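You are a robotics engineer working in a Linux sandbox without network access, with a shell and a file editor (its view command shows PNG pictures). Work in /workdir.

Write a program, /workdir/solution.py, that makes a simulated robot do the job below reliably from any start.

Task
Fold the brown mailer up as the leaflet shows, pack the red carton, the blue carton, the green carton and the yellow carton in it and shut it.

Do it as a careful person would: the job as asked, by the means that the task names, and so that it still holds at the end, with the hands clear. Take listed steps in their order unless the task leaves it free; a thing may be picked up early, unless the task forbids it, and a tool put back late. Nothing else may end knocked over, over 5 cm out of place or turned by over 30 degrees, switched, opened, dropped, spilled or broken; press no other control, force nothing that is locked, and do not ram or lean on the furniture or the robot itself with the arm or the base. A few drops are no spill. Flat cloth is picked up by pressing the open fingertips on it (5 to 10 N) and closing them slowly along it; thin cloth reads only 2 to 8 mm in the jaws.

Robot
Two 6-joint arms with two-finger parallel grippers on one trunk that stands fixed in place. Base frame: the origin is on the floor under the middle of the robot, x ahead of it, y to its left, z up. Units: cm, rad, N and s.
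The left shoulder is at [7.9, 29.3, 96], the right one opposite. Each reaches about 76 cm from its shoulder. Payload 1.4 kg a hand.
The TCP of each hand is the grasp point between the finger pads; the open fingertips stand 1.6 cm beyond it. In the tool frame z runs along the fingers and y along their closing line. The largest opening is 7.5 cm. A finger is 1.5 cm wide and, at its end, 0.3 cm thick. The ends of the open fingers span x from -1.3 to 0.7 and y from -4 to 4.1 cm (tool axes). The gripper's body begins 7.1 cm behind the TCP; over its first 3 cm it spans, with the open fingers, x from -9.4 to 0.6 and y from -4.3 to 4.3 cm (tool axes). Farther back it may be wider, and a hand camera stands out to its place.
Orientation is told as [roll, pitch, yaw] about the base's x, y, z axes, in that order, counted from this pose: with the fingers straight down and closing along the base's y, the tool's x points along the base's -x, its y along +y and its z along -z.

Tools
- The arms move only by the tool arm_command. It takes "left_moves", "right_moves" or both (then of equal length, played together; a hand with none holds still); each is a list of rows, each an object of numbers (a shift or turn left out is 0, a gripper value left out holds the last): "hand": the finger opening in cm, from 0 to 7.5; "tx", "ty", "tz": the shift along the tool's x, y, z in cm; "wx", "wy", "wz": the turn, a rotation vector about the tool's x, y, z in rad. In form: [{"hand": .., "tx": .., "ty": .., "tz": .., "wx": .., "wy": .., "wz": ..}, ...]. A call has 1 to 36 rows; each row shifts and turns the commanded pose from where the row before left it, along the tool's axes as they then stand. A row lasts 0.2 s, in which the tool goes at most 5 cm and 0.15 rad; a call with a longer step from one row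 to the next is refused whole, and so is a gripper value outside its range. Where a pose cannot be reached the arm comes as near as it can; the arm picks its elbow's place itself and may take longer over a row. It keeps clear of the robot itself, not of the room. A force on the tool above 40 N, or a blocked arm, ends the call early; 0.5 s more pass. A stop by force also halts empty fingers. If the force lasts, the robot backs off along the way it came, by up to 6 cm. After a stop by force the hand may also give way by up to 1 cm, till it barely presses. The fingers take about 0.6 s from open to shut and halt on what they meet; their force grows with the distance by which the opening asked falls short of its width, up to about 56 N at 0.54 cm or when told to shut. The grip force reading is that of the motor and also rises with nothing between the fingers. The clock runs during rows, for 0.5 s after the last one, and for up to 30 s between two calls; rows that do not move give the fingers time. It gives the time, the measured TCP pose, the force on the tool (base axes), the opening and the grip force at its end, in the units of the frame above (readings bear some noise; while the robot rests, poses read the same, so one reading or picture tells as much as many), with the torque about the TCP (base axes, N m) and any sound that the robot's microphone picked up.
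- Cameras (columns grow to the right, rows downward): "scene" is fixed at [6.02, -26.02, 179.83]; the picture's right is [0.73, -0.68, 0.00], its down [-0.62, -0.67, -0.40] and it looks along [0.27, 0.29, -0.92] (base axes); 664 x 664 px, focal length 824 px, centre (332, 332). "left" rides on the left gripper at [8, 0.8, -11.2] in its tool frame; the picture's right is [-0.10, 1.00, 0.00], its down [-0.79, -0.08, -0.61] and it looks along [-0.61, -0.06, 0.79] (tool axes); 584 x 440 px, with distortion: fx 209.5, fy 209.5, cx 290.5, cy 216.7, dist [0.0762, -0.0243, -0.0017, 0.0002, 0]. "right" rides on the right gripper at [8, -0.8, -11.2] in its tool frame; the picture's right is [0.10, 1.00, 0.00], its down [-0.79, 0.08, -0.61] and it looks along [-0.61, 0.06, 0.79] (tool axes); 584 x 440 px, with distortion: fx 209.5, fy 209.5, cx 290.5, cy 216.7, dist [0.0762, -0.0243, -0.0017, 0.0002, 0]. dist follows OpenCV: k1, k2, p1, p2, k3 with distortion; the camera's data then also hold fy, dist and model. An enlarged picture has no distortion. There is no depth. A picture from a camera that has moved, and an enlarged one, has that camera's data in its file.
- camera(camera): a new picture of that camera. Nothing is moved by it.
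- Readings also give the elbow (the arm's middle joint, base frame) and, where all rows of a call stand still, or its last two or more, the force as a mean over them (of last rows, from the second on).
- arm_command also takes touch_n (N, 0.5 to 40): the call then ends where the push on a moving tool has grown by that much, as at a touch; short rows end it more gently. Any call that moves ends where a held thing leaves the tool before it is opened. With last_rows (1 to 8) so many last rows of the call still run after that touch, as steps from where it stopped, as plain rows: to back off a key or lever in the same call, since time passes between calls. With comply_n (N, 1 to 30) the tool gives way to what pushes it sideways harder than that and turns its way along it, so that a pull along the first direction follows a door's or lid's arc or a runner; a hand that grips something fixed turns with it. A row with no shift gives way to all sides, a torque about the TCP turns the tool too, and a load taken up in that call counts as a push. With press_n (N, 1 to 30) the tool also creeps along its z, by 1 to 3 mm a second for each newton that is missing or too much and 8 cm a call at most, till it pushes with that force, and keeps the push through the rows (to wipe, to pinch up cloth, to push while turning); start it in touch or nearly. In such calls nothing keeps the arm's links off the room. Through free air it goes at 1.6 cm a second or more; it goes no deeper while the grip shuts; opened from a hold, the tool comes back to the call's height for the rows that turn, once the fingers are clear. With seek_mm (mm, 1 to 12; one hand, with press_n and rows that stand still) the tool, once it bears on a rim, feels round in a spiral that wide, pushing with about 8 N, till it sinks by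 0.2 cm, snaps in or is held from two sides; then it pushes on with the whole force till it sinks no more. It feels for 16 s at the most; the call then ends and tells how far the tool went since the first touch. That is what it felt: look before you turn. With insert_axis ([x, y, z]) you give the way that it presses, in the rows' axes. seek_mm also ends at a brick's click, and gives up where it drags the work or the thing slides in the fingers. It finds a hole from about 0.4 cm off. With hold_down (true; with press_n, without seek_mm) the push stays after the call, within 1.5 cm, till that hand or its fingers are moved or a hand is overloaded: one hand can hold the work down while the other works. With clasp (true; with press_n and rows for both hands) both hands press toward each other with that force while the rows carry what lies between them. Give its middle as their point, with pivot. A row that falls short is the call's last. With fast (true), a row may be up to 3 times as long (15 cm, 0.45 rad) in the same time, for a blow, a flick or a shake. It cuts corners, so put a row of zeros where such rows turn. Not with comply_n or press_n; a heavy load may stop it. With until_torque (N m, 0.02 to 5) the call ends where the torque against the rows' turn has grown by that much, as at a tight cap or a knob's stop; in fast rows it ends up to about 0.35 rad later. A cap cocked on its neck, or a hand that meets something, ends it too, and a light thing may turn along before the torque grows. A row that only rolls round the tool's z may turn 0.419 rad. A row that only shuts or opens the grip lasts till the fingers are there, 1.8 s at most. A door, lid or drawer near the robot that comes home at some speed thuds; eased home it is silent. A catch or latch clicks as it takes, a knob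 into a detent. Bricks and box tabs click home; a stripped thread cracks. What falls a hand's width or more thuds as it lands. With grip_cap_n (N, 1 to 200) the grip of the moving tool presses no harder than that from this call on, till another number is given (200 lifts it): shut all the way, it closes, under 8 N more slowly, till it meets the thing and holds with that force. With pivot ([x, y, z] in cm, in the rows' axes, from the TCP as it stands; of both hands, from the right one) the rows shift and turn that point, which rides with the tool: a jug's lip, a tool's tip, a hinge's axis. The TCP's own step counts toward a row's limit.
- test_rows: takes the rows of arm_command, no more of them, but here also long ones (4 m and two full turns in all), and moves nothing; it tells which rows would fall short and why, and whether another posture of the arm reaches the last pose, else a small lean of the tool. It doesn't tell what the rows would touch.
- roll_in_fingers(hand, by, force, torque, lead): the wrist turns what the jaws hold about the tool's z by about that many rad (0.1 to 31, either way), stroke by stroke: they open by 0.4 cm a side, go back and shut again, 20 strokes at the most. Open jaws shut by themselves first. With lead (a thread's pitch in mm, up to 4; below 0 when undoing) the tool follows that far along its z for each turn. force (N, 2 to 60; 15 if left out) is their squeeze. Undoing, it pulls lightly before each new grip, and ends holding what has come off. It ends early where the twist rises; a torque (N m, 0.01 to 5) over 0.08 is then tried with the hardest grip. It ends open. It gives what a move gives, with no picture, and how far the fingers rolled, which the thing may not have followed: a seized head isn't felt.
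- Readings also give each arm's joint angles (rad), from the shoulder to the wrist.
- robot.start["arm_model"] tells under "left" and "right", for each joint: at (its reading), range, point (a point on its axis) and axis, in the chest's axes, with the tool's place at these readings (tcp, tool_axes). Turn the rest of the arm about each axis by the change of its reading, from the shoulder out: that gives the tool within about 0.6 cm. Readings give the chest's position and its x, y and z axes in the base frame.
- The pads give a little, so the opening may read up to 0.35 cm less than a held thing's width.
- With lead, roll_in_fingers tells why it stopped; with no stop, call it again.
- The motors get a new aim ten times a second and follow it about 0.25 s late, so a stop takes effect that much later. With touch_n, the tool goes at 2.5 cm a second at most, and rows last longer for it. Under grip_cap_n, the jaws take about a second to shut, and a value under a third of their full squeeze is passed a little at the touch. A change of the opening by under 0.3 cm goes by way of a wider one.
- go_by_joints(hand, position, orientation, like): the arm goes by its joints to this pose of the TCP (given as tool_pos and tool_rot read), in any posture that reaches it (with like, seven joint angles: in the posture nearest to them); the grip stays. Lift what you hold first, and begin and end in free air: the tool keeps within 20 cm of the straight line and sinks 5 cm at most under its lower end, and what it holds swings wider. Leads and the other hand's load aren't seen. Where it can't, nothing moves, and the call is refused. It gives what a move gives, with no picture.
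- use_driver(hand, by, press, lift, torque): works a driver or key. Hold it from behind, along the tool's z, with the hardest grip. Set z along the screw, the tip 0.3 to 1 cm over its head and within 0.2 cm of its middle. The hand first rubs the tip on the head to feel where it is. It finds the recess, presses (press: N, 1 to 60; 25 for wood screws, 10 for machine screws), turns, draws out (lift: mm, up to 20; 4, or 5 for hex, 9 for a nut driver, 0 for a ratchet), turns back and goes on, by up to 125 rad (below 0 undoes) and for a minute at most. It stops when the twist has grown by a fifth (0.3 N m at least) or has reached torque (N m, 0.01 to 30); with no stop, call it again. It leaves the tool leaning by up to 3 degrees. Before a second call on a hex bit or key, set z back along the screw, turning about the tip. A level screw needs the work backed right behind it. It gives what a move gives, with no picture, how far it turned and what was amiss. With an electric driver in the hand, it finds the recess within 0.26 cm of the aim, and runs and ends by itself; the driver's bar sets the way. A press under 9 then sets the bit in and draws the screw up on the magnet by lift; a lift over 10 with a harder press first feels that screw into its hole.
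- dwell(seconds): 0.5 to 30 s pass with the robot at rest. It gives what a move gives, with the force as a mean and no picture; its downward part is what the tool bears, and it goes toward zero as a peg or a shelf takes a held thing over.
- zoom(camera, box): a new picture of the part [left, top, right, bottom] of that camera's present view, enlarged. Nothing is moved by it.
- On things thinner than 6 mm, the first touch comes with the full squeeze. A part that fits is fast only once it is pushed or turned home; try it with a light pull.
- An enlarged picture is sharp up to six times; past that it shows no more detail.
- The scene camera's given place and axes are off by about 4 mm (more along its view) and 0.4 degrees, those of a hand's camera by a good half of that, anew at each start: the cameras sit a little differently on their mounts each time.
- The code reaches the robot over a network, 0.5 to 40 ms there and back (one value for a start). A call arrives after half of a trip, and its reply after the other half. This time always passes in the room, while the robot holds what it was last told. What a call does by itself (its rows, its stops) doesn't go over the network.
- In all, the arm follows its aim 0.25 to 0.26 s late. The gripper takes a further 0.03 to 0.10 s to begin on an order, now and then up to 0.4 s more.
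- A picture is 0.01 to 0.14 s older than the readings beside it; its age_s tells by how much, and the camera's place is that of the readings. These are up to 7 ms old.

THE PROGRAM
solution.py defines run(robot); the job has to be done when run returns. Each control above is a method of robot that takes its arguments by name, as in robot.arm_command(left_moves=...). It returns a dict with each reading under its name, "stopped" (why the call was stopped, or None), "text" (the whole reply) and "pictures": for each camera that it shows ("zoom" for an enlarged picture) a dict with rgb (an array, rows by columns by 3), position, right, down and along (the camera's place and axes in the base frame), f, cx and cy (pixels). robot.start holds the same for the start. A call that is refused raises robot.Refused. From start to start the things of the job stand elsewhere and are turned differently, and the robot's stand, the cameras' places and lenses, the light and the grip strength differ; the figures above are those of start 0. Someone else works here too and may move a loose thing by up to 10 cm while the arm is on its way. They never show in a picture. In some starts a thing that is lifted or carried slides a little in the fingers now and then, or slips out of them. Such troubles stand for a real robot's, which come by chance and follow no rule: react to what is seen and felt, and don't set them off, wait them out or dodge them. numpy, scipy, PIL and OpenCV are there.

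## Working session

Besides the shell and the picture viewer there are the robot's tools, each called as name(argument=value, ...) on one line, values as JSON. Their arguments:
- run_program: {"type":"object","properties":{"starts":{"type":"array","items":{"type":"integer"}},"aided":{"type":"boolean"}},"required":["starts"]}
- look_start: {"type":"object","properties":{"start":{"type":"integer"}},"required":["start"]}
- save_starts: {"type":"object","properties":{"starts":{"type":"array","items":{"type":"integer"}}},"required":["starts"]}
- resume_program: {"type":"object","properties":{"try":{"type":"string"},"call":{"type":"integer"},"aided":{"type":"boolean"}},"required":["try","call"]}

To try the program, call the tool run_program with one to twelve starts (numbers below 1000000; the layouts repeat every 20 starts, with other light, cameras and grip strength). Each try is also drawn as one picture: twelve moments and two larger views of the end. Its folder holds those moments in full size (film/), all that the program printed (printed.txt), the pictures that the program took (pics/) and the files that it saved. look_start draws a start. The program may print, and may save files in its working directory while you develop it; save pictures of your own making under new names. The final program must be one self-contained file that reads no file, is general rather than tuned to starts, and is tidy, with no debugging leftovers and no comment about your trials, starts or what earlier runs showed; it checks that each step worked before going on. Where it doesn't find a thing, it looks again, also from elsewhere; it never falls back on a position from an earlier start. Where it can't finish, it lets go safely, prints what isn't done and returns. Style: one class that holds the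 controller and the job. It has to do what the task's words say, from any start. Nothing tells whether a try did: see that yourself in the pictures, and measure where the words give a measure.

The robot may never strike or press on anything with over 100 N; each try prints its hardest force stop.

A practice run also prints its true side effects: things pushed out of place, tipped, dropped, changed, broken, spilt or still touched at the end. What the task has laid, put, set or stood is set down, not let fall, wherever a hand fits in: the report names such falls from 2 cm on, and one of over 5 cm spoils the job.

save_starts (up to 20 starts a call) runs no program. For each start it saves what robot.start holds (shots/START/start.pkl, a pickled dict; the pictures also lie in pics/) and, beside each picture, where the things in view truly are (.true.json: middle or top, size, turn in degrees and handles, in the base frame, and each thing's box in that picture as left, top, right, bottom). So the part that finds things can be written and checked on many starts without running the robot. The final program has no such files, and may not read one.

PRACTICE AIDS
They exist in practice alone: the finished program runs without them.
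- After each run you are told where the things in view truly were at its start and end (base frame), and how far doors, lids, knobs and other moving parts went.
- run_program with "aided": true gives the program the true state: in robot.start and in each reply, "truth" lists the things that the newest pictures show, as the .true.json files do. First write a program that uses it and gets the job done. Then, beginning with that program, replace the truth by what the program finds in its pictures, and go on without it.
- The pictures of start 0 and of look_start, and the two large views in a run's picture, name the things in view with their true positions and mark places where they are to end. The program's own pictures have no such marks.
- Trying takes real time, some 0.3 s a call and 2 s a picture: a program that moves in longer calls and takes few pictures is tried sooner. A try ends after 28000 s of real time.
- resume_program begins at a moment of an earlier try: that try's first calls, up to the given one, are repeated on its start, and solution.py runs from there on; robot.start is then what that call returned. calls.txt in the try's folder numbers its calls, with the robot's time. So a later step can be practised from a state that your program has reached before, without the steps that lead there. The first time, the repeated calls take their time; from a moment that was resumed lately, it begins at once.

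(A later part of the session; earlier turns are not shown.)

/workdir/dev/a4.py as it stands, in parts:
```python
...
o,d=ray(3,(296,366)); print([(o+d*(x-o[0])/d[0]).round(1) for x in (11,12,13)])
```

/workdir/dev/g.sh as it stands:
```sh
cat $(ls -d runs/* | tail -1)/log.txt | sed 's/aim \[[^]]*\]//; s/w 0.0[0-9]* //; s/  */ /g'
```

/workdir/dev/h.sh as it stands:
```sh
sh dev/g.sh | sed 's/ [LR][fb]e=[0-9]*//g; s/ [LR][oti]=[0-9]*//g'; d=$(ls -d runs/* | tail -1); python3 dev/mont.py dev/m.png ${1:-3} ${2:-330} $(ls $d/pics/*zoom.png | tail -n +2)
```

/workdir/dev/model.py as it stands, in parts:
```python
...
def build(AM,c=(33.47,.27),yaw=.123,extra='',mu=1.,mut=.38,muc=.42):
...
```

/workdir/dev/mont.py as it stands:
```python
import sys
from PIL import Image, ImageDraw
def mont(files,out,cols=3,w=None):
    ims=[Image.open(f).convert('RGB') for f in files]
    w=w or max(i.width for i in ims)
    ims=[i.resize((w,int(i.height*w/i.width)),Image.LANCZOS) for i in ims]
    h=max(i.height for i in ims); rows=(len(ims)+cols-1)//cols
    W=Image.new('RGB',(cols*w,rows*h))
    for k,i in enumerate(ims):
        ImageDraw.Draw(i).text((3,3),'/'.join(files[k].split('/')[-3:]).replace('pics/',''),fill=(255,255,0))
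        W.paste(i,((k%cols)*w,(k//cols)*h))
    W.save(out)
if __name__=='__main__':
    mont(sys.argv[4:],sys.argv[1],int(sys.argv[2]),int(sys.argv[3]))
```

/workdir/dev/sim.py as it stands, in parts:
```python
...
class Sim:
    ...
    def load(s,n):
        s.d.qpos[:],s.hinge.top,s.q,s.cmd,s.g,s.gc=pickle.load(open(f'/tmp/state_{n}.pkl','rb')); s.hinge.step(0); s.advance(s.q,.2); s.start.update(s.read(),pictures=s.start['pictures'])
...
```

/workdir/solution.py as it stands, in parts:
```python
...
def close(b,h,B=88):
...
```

resume_program(try="035_start14", call=185, aided=true)

```text
start 14: the program ran to its end; ended at 462 s after 29 calls; force stops 0; side effects: mailer lid is still touched; mailer right dust is still touched; picture: runs/045_start14/film.png
truly, at the start (base frame, cm): brown mailer middle [33.5, 0.3, 74.1], turned -83.0 degrees; red carton middle [50.5, 20.3, 75.0], turned -134.0 degrees; brown mailer inside top [33.9, 0.3, 74.3], turned -83.0 degrees; blue carton middle [49.8, -21.6, 75.0], turned 89.0 degrees; green carton middle [58.0, 20.4, 75.0], turned 83.0 degrees; yellow carton middle [55.6, -16.1, 75.0], turned -110.0 degrees; brown mailer right inner wall middle [35.6, -17.3, 74.1], turned to -0.0 degrees (shut 90.0, open 0.0); brown mailer left inner wall middle [31.3, 17.8, 74.1], turned to -0.0 degrees (shut 90.0, open 0.0); brown mailer right wall top middle [35.3, -14.3, 74.1], turned to -0.0 degrees (shut 90.0, open 0.0); brown mailer right front ear middle [27.1, -11.3, 74.1], turned to -0.0 degrees (shut 90.0, open 0.0); brown mailer left wall top middle [31.7, 14.8, 74.1], turned to -0.0 degrees (shut 90.0, open 0.0); brown mailer right outer wall middle [34.9, -11.3, 74.1], turned to -0.0 degrees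 (shut 90.0, open 0.0)
truly, at the end (base frame, cm): brown mailer middle [34.9, 0.1, 74.2], turned -89.0 degrees; red carton middle [50.9, 20.4, 75.0], turned -131.0 degrees; brown mailer inside top [35.3, 0.1, 74.3], turned -89.0 degrees; blue carton middle [50.5, -21.6, 75.0], turned 76.0 degrees; green carton middle [58.0, 20.4, 75.0], turned 83.0 degrees; yellow carton middle [55.6, -16.1, 75.0], turned -110.0 degrees; brown mailer right lid wing middle [40.1, -9.5, 84.7], turned to 0.6 degrees (shut 90.0, open 0.0); brown mailer tuck flap middle [37.4, 0.1, 90.6], turned to 61.7 degrees (shut 90.0, open 0.0); brown mailer right wall top middle [35.1, -8.4, 79.7], turned to 77.9 degrees (shut 90.0, open 0.0); brown mailer right inner wall middle [35.1, -8.1, 77.1], turned to 101.2 degrees (shut 90.0, open 0.0); brown mailer lid middle [39.9, 0.2, 84.6], turned to 5.3 degrees (shut 90.0, open 0.0); brown mailer right outer wall middle [35.1, -8.8, 76.9], turned to 89.6 degrees (shut 90.0, open 0.0); brown mailer back wall middle [40.1, 0.2, 76.9], turned to 88.3 degrees (shut 90.0, open 0.0); brown mailer left lid wing middle [39.7, 9.8, 84.7], turned to 0.0 degrees (shut 90.0, open 0.0); brown mailer front wall middle [29.7, 0.0, 76.9], turned to 89.5 degrees (shut 90.0, open 0.0); brown mailer left wall top middle [34.8, 8.6, 79.7], turned to 80.4 degrees (shut 90.0, open 0.0)
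truly, parts that move: brown mailer right inner wall turns from 90 (shut) to 0 (open) degrees: -0 at the start, -0 to 101.3 on the way, 101.2 at the end; brown mailer left inner wall turns from 90 (shut) to 0 (open) degrees: -0 at the start, -0 to -0 on the way, -0 at the end; brown mailer right wall top turns from 90 (shut) to 0 (open) degrees: -0 at the start, -0 to 77.9 on the way, 77.9 at the end; brown mailer right front ear turns from 90 (shut) to 0 (open) degrees: -0 at the start, -0 to -0 on the way, -0 at the end; brown mailer left wall top turns from 90 (shut) to 0 (open) degrees: -0 at the start, -0 to 80.4 on the way, 80.4 at the end; brown mailer right outer wall turns from 90 (shut) to 0 (open) degrees: -0 at the start, -0 to 89.6 on the way, 89.6 at the end; brown mailer right lid wing turns from 90 (shut) to 0 (open) degrees: 1.1 at the start, 0.6 to 1.1 on the way, 0.6 at the end; brown mailer tuck flap turns from 90 (shut) to 0 (open) degrees: 98.4 at the start, 54.1 to 105.5 on the way, 61.7 at the end
```

```bash
cd /workdir; sh dev/h.sh 3 300| tail -30
```

```text
down 346.7 l at [ 4.3 3.18 15.3 ] F [0.3 0.9 7.9] w 4.1 box[34.7 0.2 0.2] 2/0 T=98 B~87 Lid=5 B=88 F=89
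0.5 99.3
up 349.1 l at [ 6.13 2.87 20.6 ] F [-3.7 1.2 -1.2] w 4.13 box[34.8 0.2 0.2] 2/0 T=54 B~87 Lid=5 B=88 F=89
down 351.4 l at [ 3.94 3.58 14.91] F [1.9 0.6 5.1] w 4.13 box[34.8 0.2 0.2] 1/0 T=104 B~87 Lid=5 B=88 F=89
2 104.6
up 355.2 l at [ 6.2 2.88 20.65] F [-4. 2.1 0.1] w 4.13 box[34.8 0.2 0.2] 1/0 T=59 B~86 Lid=5 B=88 F=89
down 357.6 l at [ 3.97 3.66 14.89] F [0.5 1.4 3.5] w 4.13 box[34.8 0.2 0.2] 1/0 T=105 B~86 Lid=5 B=88 F=89
4 104.5
up 363.5 l at [ 6.04 2.99 20.64] F [-5.8 2.6 -1.2] w 4.13 box[34.9 0.2 0.2] 1/0 T=61 B~86 Lid=5 B=88 F=89
down 365.9 l at [ 3.89 3.73 14.9 ] F [0.7 1.6 2.2] w 4.13 box[34.9 0.2 0.2] 1/0 T=104 B~86 Lid=5 B=88 F=89
8 103.6
up 375.7 l at [ 6.11 2.91 20.7 ] F [-4.8 2.5 -1.5] w 4.13 box[34.9 0.1 0.2] 1/0 T=61 B~86 Lid=5 B=88 F=89
down 378.0 l at [ 3.93 3.68 14.88] F [2.8 0.2 3.8] w 4.13 box[34.9 0.1 0.1] 1/0 T=105 B~86 Lid=5 B=88 F=89
16 104.1
up 395.9 l at [ 6.02 3. 20.75] F [-4.6 1.8 -2.3] w 4.13 box[34.9 0.1 0.2] 1/0 T=61 B~86 Lid=5 B=88 F=89
down 398.2 l at [ 3.88 3.55 14.93] F [1.7 0.6 4.1] w 4.13 box[34.9 0.1 0.1] 1/0 T=103 B~86 Lid=5 B=88 F=89
30 103.7
up 430.1 l at [ 6.17 2.87 20.73] F [-3.6 1.8 -1.8] w 4.13 box[34.9 0.1 0.2] 1/0 T=61 B~86 Lid=5 B=88 F=89
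 pic box[34.9 0.1 0.2] 1/0 T=61 B~86 Lid=5 B=88 F=89Traceback (most recent call last):
  File "/workdir/dev/mont.py", line 14, in <module>
    mont(sys.argv[4:],sys.argv[1],int(sys.argv[2]),int(sys.argv[3]))
    ~~~~^^^^^^^^^^^^^^^^^^^^^^^^^^^^^^^^^^^^^^^^^^^^^^^^^^^^^^^^^^^^
  File "/workdir/dev/mont.py", line 7, in mont
    h=max(i.height for i in ims); rows=(len(ims)+cols-1)//cols
ValueError: max() iterable argument is empty
```

```bash
cd /workdir
python3 - <<'E'
import json,pickle,numpy as np,cv2
T=[]
for n in range(20):
    S=pickle.load(open(f'shots/{n}/start.pkl','rb')); p=S['pictures']['scene']
    x,y=np.meshgrid(np.linspace(80,8,216),np.linspace(45,-45,270),indexing='ij'); d=np.stack([x,y,0*x+74],-1)-p['position']; z=d@p['along']
    im=cv2.remap(p['rgb'][...,::-1].copy(),(d@p['right']/z*p['f']+p['cx']).astype('f4'),(d@p['down']/z*p['f']+p['cy']).astype('f4'),1)
    th=json.load(open(f'shots/{n}/pics/000_scene.true.json'))['things'] if n==0 else json.load(open(__import__('glob').glob(f'shots/{n}/pics/*scene.true.json')[0]))['things']
    m=[t for t in th if t['name']=='brown mailer'][0]; cv2.drawMarker(im,(135,(80-37)*3),(0,255,0),0,8)
    cv2.putText(im,'%d: %.0f %.0f %d'%(n,*m['centre'][:2],m['yaw']+90),(2,210),0,.45,(0,255,255)); T.append(im)
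cv2.imwrite('dev/m.png',np.vstack([np.hstack(T[i:i+5]) for i in range(0,20,5)]))
print([ (t['name'],{k:v for k,v in t.items() if k not in('name','box')}) for t in th if 'red' in t['name']])
E
```

```text
[('red carton', {'centre': [41.4, 10.7, 75.0], 'size': [6.2, 3.2, 2.0], 'yaw': 49.0, 'tilt': 0, 'foot_top_z': [74.0, 76.0]})]
```

View /workdir/dev/m.png

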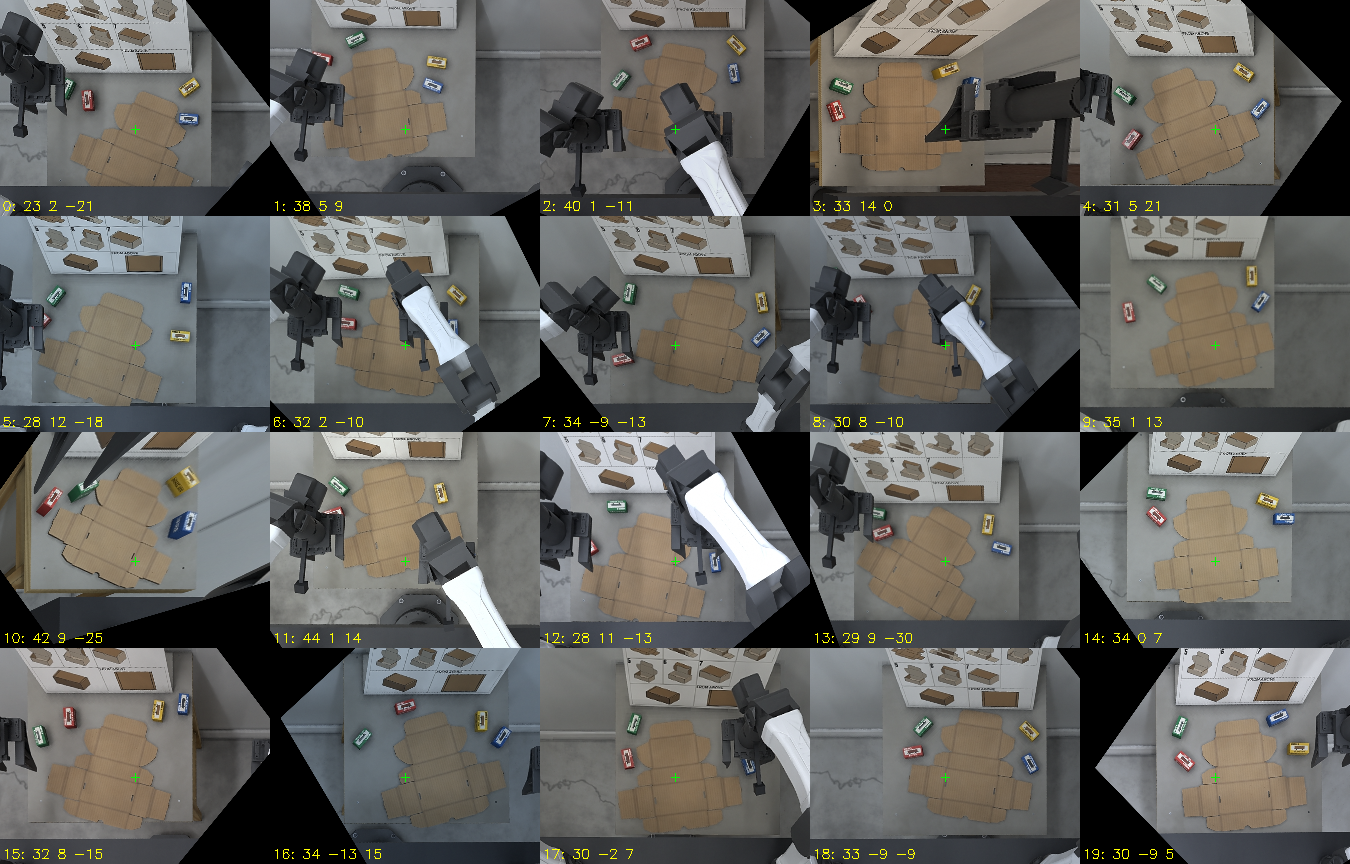

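```bash
cd /workdir
sed -n '/^def run/,$p' runs/004_start14/solution.py; sed -n '/^def fitcam/,$p' dev/a2.py | sed -n '13,60p' | grep -v "^    def\|^class\|^        s\.\|^            " | tail -22; python3 -c "
import pickle;S=pickle.load(open('shots/14/start.pkl','rb'));print([k for k in S]);print({k:v for k,v in S['pictures']['left'].items() if k!='rgb'}); print(S['arm_model'].keys())
for n in range(20): p=pickle.load(open(f'shots/{n}/start.pkl','rb'));c=p['pictures']['scene'];print(n,[round(x) for x in c['position']],round(c['f']),c['rgb'].shape[:2],c.get('dist') is not None,round(p['pictures']['left']['f']),[round(x) for x in p['left_tool_pos']+p['right_tool_pos']],end=' | ')"
```

```text
def run(robot):
    b=Bot(robot); rng=np.random.default_rng(1)
    m=[t for t in robot.start['truth'] if t['name']=='brown mailer'][0]; c=np.array(m['centre'])
    b.rec.append(('start',None,robot.start))
    for h,s in (('left',1),('right',-1)): b.go(h,[25,s*48,98],rpy([0,0,s*.5]))
    b.zoom(c+[7,0,0],25,'scene')
    for h,s in (('left',1),('right',-1)):
        ch=Chain(robot.start['arm_model'][h]); n=0
        b.go(h,[35,s*15,95],R0,hand=0.)
        while n<22:
            p=c+[rng.uniform(-4,16),s*rng.uniform(-8,16),rng.uniform(7,20)]
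            R=rpy([rng.uniform(-.6,.6),rng.uniform(-.5,.6),-s*.7+rng.uniform(-1.7,1.7)])
            q,mg=ch.ik(p,R)
            cam=p+R@[8,0,-11.2]; d=R@[-.3,0,.95]; hit=cam+d*(74-cam[2])/d[2]
            if mg<.15 or cam[0]<20 or (p+R@[-5,0,-20])[0]>c[0]+17 or np.linalg.norm(hit-c-[5,0,0])>9: continue
            n+=1
            b.go(h,p,R); b.keep(robot.camera(camera=h),h)
            if n%6==0:
                for d in ([1.5,0,0],[-1.5,0,0],[0,1.5,0],[0,-1.5,0]):
                    b.go(h,p+d,R,step=.5); b.go(h,p,R,step=.5); b.keep(robot.camera(camera=h),h)
        b.go(h,[35,s*15,95],R0)
        b.go(h,[25,s*48,98],rpy([0,0,s*.5]))
    b.save()
    return pose,r,np.linalg.inv(H),m[ok]
np.set_printoptions(suppress=True,linewidth=200,precision=2)
def grav(ch,q):
    p,R,P,A=ch.fk(q,True)
    ms=[(1,1.47,(P[1]+P[2])/2),(2,.98,(P[2]+P[3])/2),(3,.47,P[4]),(4,.4,P[5]),(5,.7,p+R@[-4.4,0,-9])]
    return np.array([sum(m*9.81*np.cross((c-P[j])/100,[0,0,-1])@A[j] for k,m,c in ms if k>=j) for j in range(6)])
for st in (14,9):
    am,D=pickle.load(open(f'dev/cal{st}.pkl','rb'))
    for h in ('left','right'):
        ch=Chain(am[h]); E=[]; kk=-1; LG=[l for l in open(f'runs/004_start{st}/log.txt')]
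        for tag,L,p0,pose,C,med,n in D:
        print(st,h,len(E),'ik-read',np.abs([e[6] for e in E]).max(0)*1000,'tau',np.abs([e[4] for e in E]).mean(0), 'g',np.mean([e[5] for e in E],0))
        def res(x,use):
        for name,idx in (('off+mount',range(12)),('+xy',[*range(12),30,31,35]),('+sag',[*range(18),30,31,35]),('+lash',[*range(24),30,31,35]),('+glash',[*range(30),30,31,35]),('+base',range(36)),('+scale',range(42))):
['stopped', 'text', 't', 'left_tool_pos', 'left_tool_rot', 'left_contact_force', 'left_ft_torque', 'left_gripper_width', 'left_finger_force', 'left_joint angles', 'left_elbow', 'right_tool_pos', 'right_tool_rot', 'right_contact_force', 'right_ft_torque', 'right_gripper_width', 'right_finger_force', 'right_joint angles', 'right_elbow', 'chest position', 'chest axes', 'pictures', 'arm_model']
{'position': array([ 24.5 ,  53.32, 106.33]), 'right': array([0.086 , 0.9962, 0.0098]), 'down': array([ 0.7873, -0.074 ,  0.6122]), 'along': array([ 0.6106, -0.0449, -0.7906]), 'f': 209.5, 'cx': 290.5, 'cy': 216.7, 'fy': 209.5, 'dist': array([ 0.0762, -0.0243, -0.0017,  0.0002,  0.    ]), 'model': 'radial', 'age_s': 0.048}
dict_keys(['left', 'right'])
0 [6, -26, 180] 824 (664, 664) False 210 [35, 18, 95, 26, -45, 98] | 1 [27, -19, 182] 706 (664, 664) False 210 [36, 16, 95, 35, -50, 95] | 2 [32, -22, 168] 630 (664, 664) False 210 [31, 13, 95, 30, -14, 99] | 3 [26, 79, 134] 647 (664, 664) False 210 [31, 25, 95, 30, -39, 95] | 4 [11, -28, 177] 861 (664, 664) False 210 [32, 23, 99, 36, -47, 95] | 5 [15, -7, 179] 635 (664, 664) False 210 [30, 26, 100, 29, -41, 99] | 6 [0, -28, 197] 912 (664, 664) False 210 [30, 15, 100, 31, -11, 95] | 7 [-4, -45, 207] 912 (664, 664) False 210 [27, 6, 100, 27, -58, 95] | 8 [7, -22, 205] 912 (664, 664) False 210 [33, 22, 95, 33, -8, 95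] | 9 [18, 11, 186] 529 (664, 664) False 210 [31, 54, 95, 34, -50, 95] | 10 [-4, 86, 114] 912 (664, 664) False 210 [29, 56, 95, 36, -48, 95] | 11 [30, -13, 172] 562 (664, 664) False 210 [36, 16, 95, 30, -14, 99] | 12 [9, -14, 165] 700 (664, 664) False 210 [28, 19, 102, 32, -10, 98] | 13 [15, -14, 178] 683 (664, 664) False 210 [38, 20, 95, 28, -43, 98] | 14 [15, 31, 181] 763 (664, 664) False 210 [32, 53, 95, 26, -46, 99] | 15 [12, -30, 174] 709 (664, 664) False 210 [33, 21, 100, 28, -43, 99] | 16 [18, 26, 173] 719 (664, 664) False 210 [29, 41, 95, 29, -27, 100] | 17 [14, 3, 180] 503 (664, 664) False 210 [35, 49, 95, 36, -17, 95] | 18 [16, -18, 185] 645 (664, 664) False 210 [29, 41, 98, 27, -58, 95] | 19 [5, 23, 172] 830 (664, 664) False 210 [29, 42, 101, 32, -23, 98] | 
```

```bash
cd /workdir; ls; ls dev; wc -l dev/*.py
```

```text
dev
pics
runs
shots
solution.py
start0
a1.py
a2.py
a3.py
a4.py
a5.py
a6.py
a7.py
all0.png
all1.png
arm0.py
b.sh
cal14.pkl
cal14.py
cal9.pkl
d.sh
dry.py
exp0.py
exp1.py
g.sh
geo0.py
h.sh
hinge.py
kin.py
l.sh
lib0.py
m.png
m2.png
mk.sh
model.py
mont.py
old_side.py
plan.py
rect.png
rect_raw.png
s.png
sim.py
st1.py
st2.py
st3.py
st4.py
st5.py
st6.py
st7.py
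vis0.py
  131 dev/a1.py
  148 dev/a2.py
   89 dev/a3.py
  133 dev/a4.py
   15 dev/a5.py
   15 dev/a6.py
   71 dev/a7.py
   11 dev/arm0.py
    4 dev/cal14.py
   11 dev/dry.py
   49 dev/exp0.py
   66 dev/exp1.py
   33 dev/geo0.py
    6 dev/hinge.py
   33 dev/kin.py
   40 dev/lib0.py
   65 dev/model.py
   14 dev/mont.py
   24 dev/old_side.py
   33 dev/plan.py
   52 dev/sim.py
   31 dev/st1.py
   14 dev/st2.py
   21 dev/st3.py
   19 dev/st4.py
   38 dev/st5.py
   28 dev/st6.py
  151 dev/st7.py
   55 dev/vis0.py
 1400 total
```

```bash
cd /workdir/dev; cat lib0.py kin.py arm0.py cal14.py
```

```text
import pickle, time, numpy as np, cv2
from scipy.spatial.transform import Rotation as Rot
R0=np.diag([-1.,1,-1])
def rpy(r): return Rot.from_euler('xyz',r).as_matrix()@R0
def rv(v): return Rot.from_rotvec(v).as_matrix()
def logr(R): return Rot.from_matrix(R).as_rotvec()
class Bot:
    def __init__(s,robot):
        s.r=robot; s.last=robot.start; s.log=open('log.txt','w'); s.rec=[]
        s.cmd={h:s.meas(h) for h in ('left','right')}
    def say(s,*a):
        print(*a,file=s.log,flush=True)
    def meas(s,h): return np.array(s.last[h+'_tool_pos'],float),rpy(s.last[h+'_tool_rot'])
    def rows(s,h,p,R,step=4.,n=None):
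        p0,Ra=s.cmd[h]; w=logr(Ra.T@R)
        n=n or int(max(1,np.ceil(np.linalg.norm(p-p0)/step),np.ceil(np.linalg.norm(w)/.14)))
        out=[]
        for k in range(n):
            t=(Ra@rv(w*k/n)).T@(p-p0)/n
            out.append(dict(zip(('tx','ty','tz','wx','wy','wz'),map(float,[*t,*(w/n)]))))
        s.cmd[h]=(np.array(p,float),R)
        return out
    def go(s,h,p,R=None,hand=None,step=4.,**kw):
        R=s.cmd[h][1] if R is None else R
        rows=s.rows(h,np.array(p,float),R,step)
        if hand is not None: rows[0]['hand']=hand
        for k in range(0,len(rows),36):
            s.last=s.r.arm_command(**{h+'_moves':rows[k:k+36]},**kw)
        s.note(h)
    def note(s,h):
        m=s.meas(h); c=s.cmd[h]; L=s.last
        s.say('t',L['t'],h,'cmd',c[0].round(2),'err',(m[0]-c[0]).round(2),np.degrees(logr(m[1]@c[1].T)).round(1),'F',L[h+'_contact_force'],'w',L[h+'_gripper_width'],L['stopped'],list(L.get('pictures',{})))
    def keep(s,r,tag=''):
        s.rec.append((tag,{k:v for k,v in s.last.items() if k!='pictures'},r)); return r
    def zoom(s,P,rad,tag=''):
        c=dict(position=[6.02,-26.02,179.83],right=[.73,-.68,0],down=[-.62,-.67,-.4],along=[.27,.29,-.92],f=824,cx=332,cy=332); d=np.array(P)-c['position']; z=d@c['along']
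        x=d@c['right']/z*c['f']+c['cx']; y=d@c['down']/z*c['f']+c['cy']; q=min(331,rad/z*c['f'])
        x=np.clip(x,q,664-q); y=np.clip(y,q,664-q)
        return s.keep(s.r.zoom(camera='scene',box=[int(x-q),int(y-q),int(x+q),int(y+q)]),tag)
    def save(s): pickle.dump(s.rec,open('rec.pkl','wb'))
class Chain:
    def __init__(s,m,chest=(0,0,96.)):
        k=[0,1,3,4,5,6]
        s.q0=np.array(m['at'])[k]; s.lim=np.array(m['range'])[k]
        s.pt=np.array(m['point'])[k]+chest; a=np.array(m['axis'])[k]; s.ax=a/np.linalg.norm(a,axis=1)[:,None]
        s.p=np.array(m['tcp'])+chest; s.R=Rot.from_matrix(np.array(m['tool_axes']).T).as_matrix()
    def fk(s,q,full=False):
        R=np.eye(3); t=np.zeros(3); P=[];A=[]; Q=Rot.from_rotvec(s.ax*(q-s.q0)[:,None]).as_matrix()
        for i in range(6):
            P.append(R@s.pt[i]+t); A.append(R@s.ax[i])
            t=t+R@(s.pt[i]-Q[i]@s.pt[i]); R=R@Q[i]
        if full: return R@s.p+t,R@s.R,np.array(P),np.array(A)
        return R@s.p+t,R@s.R
    def ik(s,p,R,q=None):
        q=(s.q0 if q is None else q).copy()
        for _ in range(60):
            a,B,P,A=s.fk(q,True); e=np.r_[p-a,20*logr(R@B.T)]
            if np.abs(e).max()<1e-3: break
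            J=np.r_[np.cross(A,a-P).T,20*A.T]; d=np.linalg.solve(J.T@J+.1*np.eye(6),J.T@e)
            q+=d*min(1,.4/np.abs(d).max())
        return q,(np.minimum(q-s.lim[:,0],s.lim[:,1]-q).min() if np.abs(e).max()<.01 else -9)
    def near(s,p,R,q):
        "tip exactly, orientation as near as the limits allow"
        lo=s.lim[:,0]+[.05,.05,.3,.12,.12,.12]; hi=s.lim[:,1]-[.05,.05,.05,.12,.12,.12]; q=np.clip(q,lo,hi); p=p+R[:,2]*1.6
        for _ in range(60):
            a,B,P,A=s.fk(q,True); a=a+B[:,2]*1.6; e=np.r_[p-a,2*logr(R@B.T)]; J=np.r_[np.cross(A,a-P).T,2*A.T]; free=np.ones(6)
            for k in range(3):
                d=np.linalg.solve((J*free).T@(J*free)+.02*np.eye(6),(J*free).T@e); out=((q<=lo)&(d<0))|((q>=hi)&(d>0))
                if not out.any(): break
                free[out]=0
            q=np.clip(q+d*min(1,.3/(np.abs(d).max()+1e-12)),lo,hi)
            if np.abs(d).max()<1e-4: break
        return q,np.linalg.norm(e[3:])/2
def grav(p,R,P,A):
    ms=[(1,1.47,(P[1]+P[2])/2),(2,.98,(P[2]+P[3])/2),(3,.47,P[4]),(4,.4,P[5]),(5,.7,p+R@[-4.4,0,-9])]
    return np.array([sum(m*.0981*((c-P[j])[0]*A[j][1]-(c-P[j])[1]*A[j][0]) for k,m,c in ms if k>=j) for j in range(6)])
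C0=np.array([35,0,74.])
def truepose(ch,x,q):
    dq=x[:6]+x[12:18]*grav(*ch.fk(q,True)); p,R=ch.fk(q+np.radians(dq)); Rb=rv(np.radians(x[21:24]))
    return Rb@(p-C0)+C0+x[18:21],Rb@R
def readpose(ch,x,p,R,q):
    Rb=rv(np.radians(x[21:24])); q,_=ch.near(Rb.T@(p-C0-x[18:21])+C0,Rb.T@R,q)
    q=q-np.radians(x[:6]+x[12:18]*grav(*ch.fk(q-np.radians(x[:6]),True)))
    return *ch.fk(q),q,(1 if _<.06 else -_)
AM= {'left': {'at': [-0.63303, 0.42743, 0.0, 1.41721, 1.2891, 1.57848, -0.62169], 'range': [[-2.58309, 3.01942], [-1.53589, 2.05949], [0.0, 0.0], [0.03491, 3.05433], [-1.53589, 1.53589], [0.03491, 3.10669], [-2.05949, 2.05949]], 'point': [[6.0, 30.0, -4.09], [7.61, 31.18, 0.0], [7.61, 31.18, 0.0], [16.44, 37.65, 24.03], [36.76, 52.57, 23.18], [39.99, 54.94, 15.81], [36.81, 52.64, 12.25]], 'axis': [[0.0, 0.0, -1.0], [-0.5916, 0.8063, 0.0], [0.0, 0.0, 0.0], [-0.5916, 0.8063, 0.0], [-0.5916, 0.8063, 0.0], [0.8062, 0.5916, 0.0078], [-0.0017, -0.0108, 0.9999]], 'slides': [False, False, False, False, False, False, False], 'tcp': [32.44, 52.73, -0.86], 'tool_axes': [[-0.9999, -0.0114, -0.0018], [-0.0114, 0.9999, 0.0108], [0.0017, 0.0108, -0.9999]]}, 'right': {'at': [-0.57037, 0.08168, 0.0, 1.71618, 1.35176, 1.57935, -0.56077], 'range': [[-2.58309, 3.01942], [-1.53589, 2.05949], [0.0, 0.0], [0.03491, 3.05433], [-1.53589, 1.53589], [0.03491, 3.10669], [-2.05949, 2.05949]], 'point': [[6.0, -30.0, -4.09], [7.68, -31.08, 0.0], [7.68, -31.08, 0.0], [9.5, -32.24, 26.31], [30.73, -45.86, 26.64], [34.0, -47.96, 19.21], [30.63, -45.84, 15.71]], 'axis': [[0.0, 0.0, 1.0], [0.5399, 0.8417, 0.0], [0.0, 0.0, 0.0], [0.5399, 0.8417, 0.0], [0.5399, 0.8417, 0.0], [-0.8417, 0.5399, 0.008], [-0.0114, -0.0028, -0.9999]], 'slides': [False, False, False, False, False, False, False], 'tcp': [26.09, -45.83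, 2.67], 'tool_axes': [[-0.9999, 0.0096, 0.0113], [0.0095, 1.0, -0.003], [-0.0114, -0.0028, -0.9999]]}}
# [0.085 0.07  0.049 0.055 0.049 0.092]
# [0.09  0.077 0.047 0.055 0.045 0.071]
CAL= {'left': [-0.086, 0.201, 1.096, -0.527, 0.523, -2.629, 0.247, -0.142, -0.201, 0.086, 0.132, 0.057, 0.0, 0.019, -0.102, 0.508, 0.41, 0.0, 0.254, -0.112, 0.218, 0.409, -0.759, -0.071], 'right': [0.544, -0.608, 0.136, -0.954, 1.773, 2.511, -0.212, -0.116, 0.225, 0.039, 0.187, 0.062, 0.0, 0.048, 0.028, 0.582, 0.011, -0.001, 0.036, -0.188, -0.28, -0.766, -0.225, 0.16]}
```

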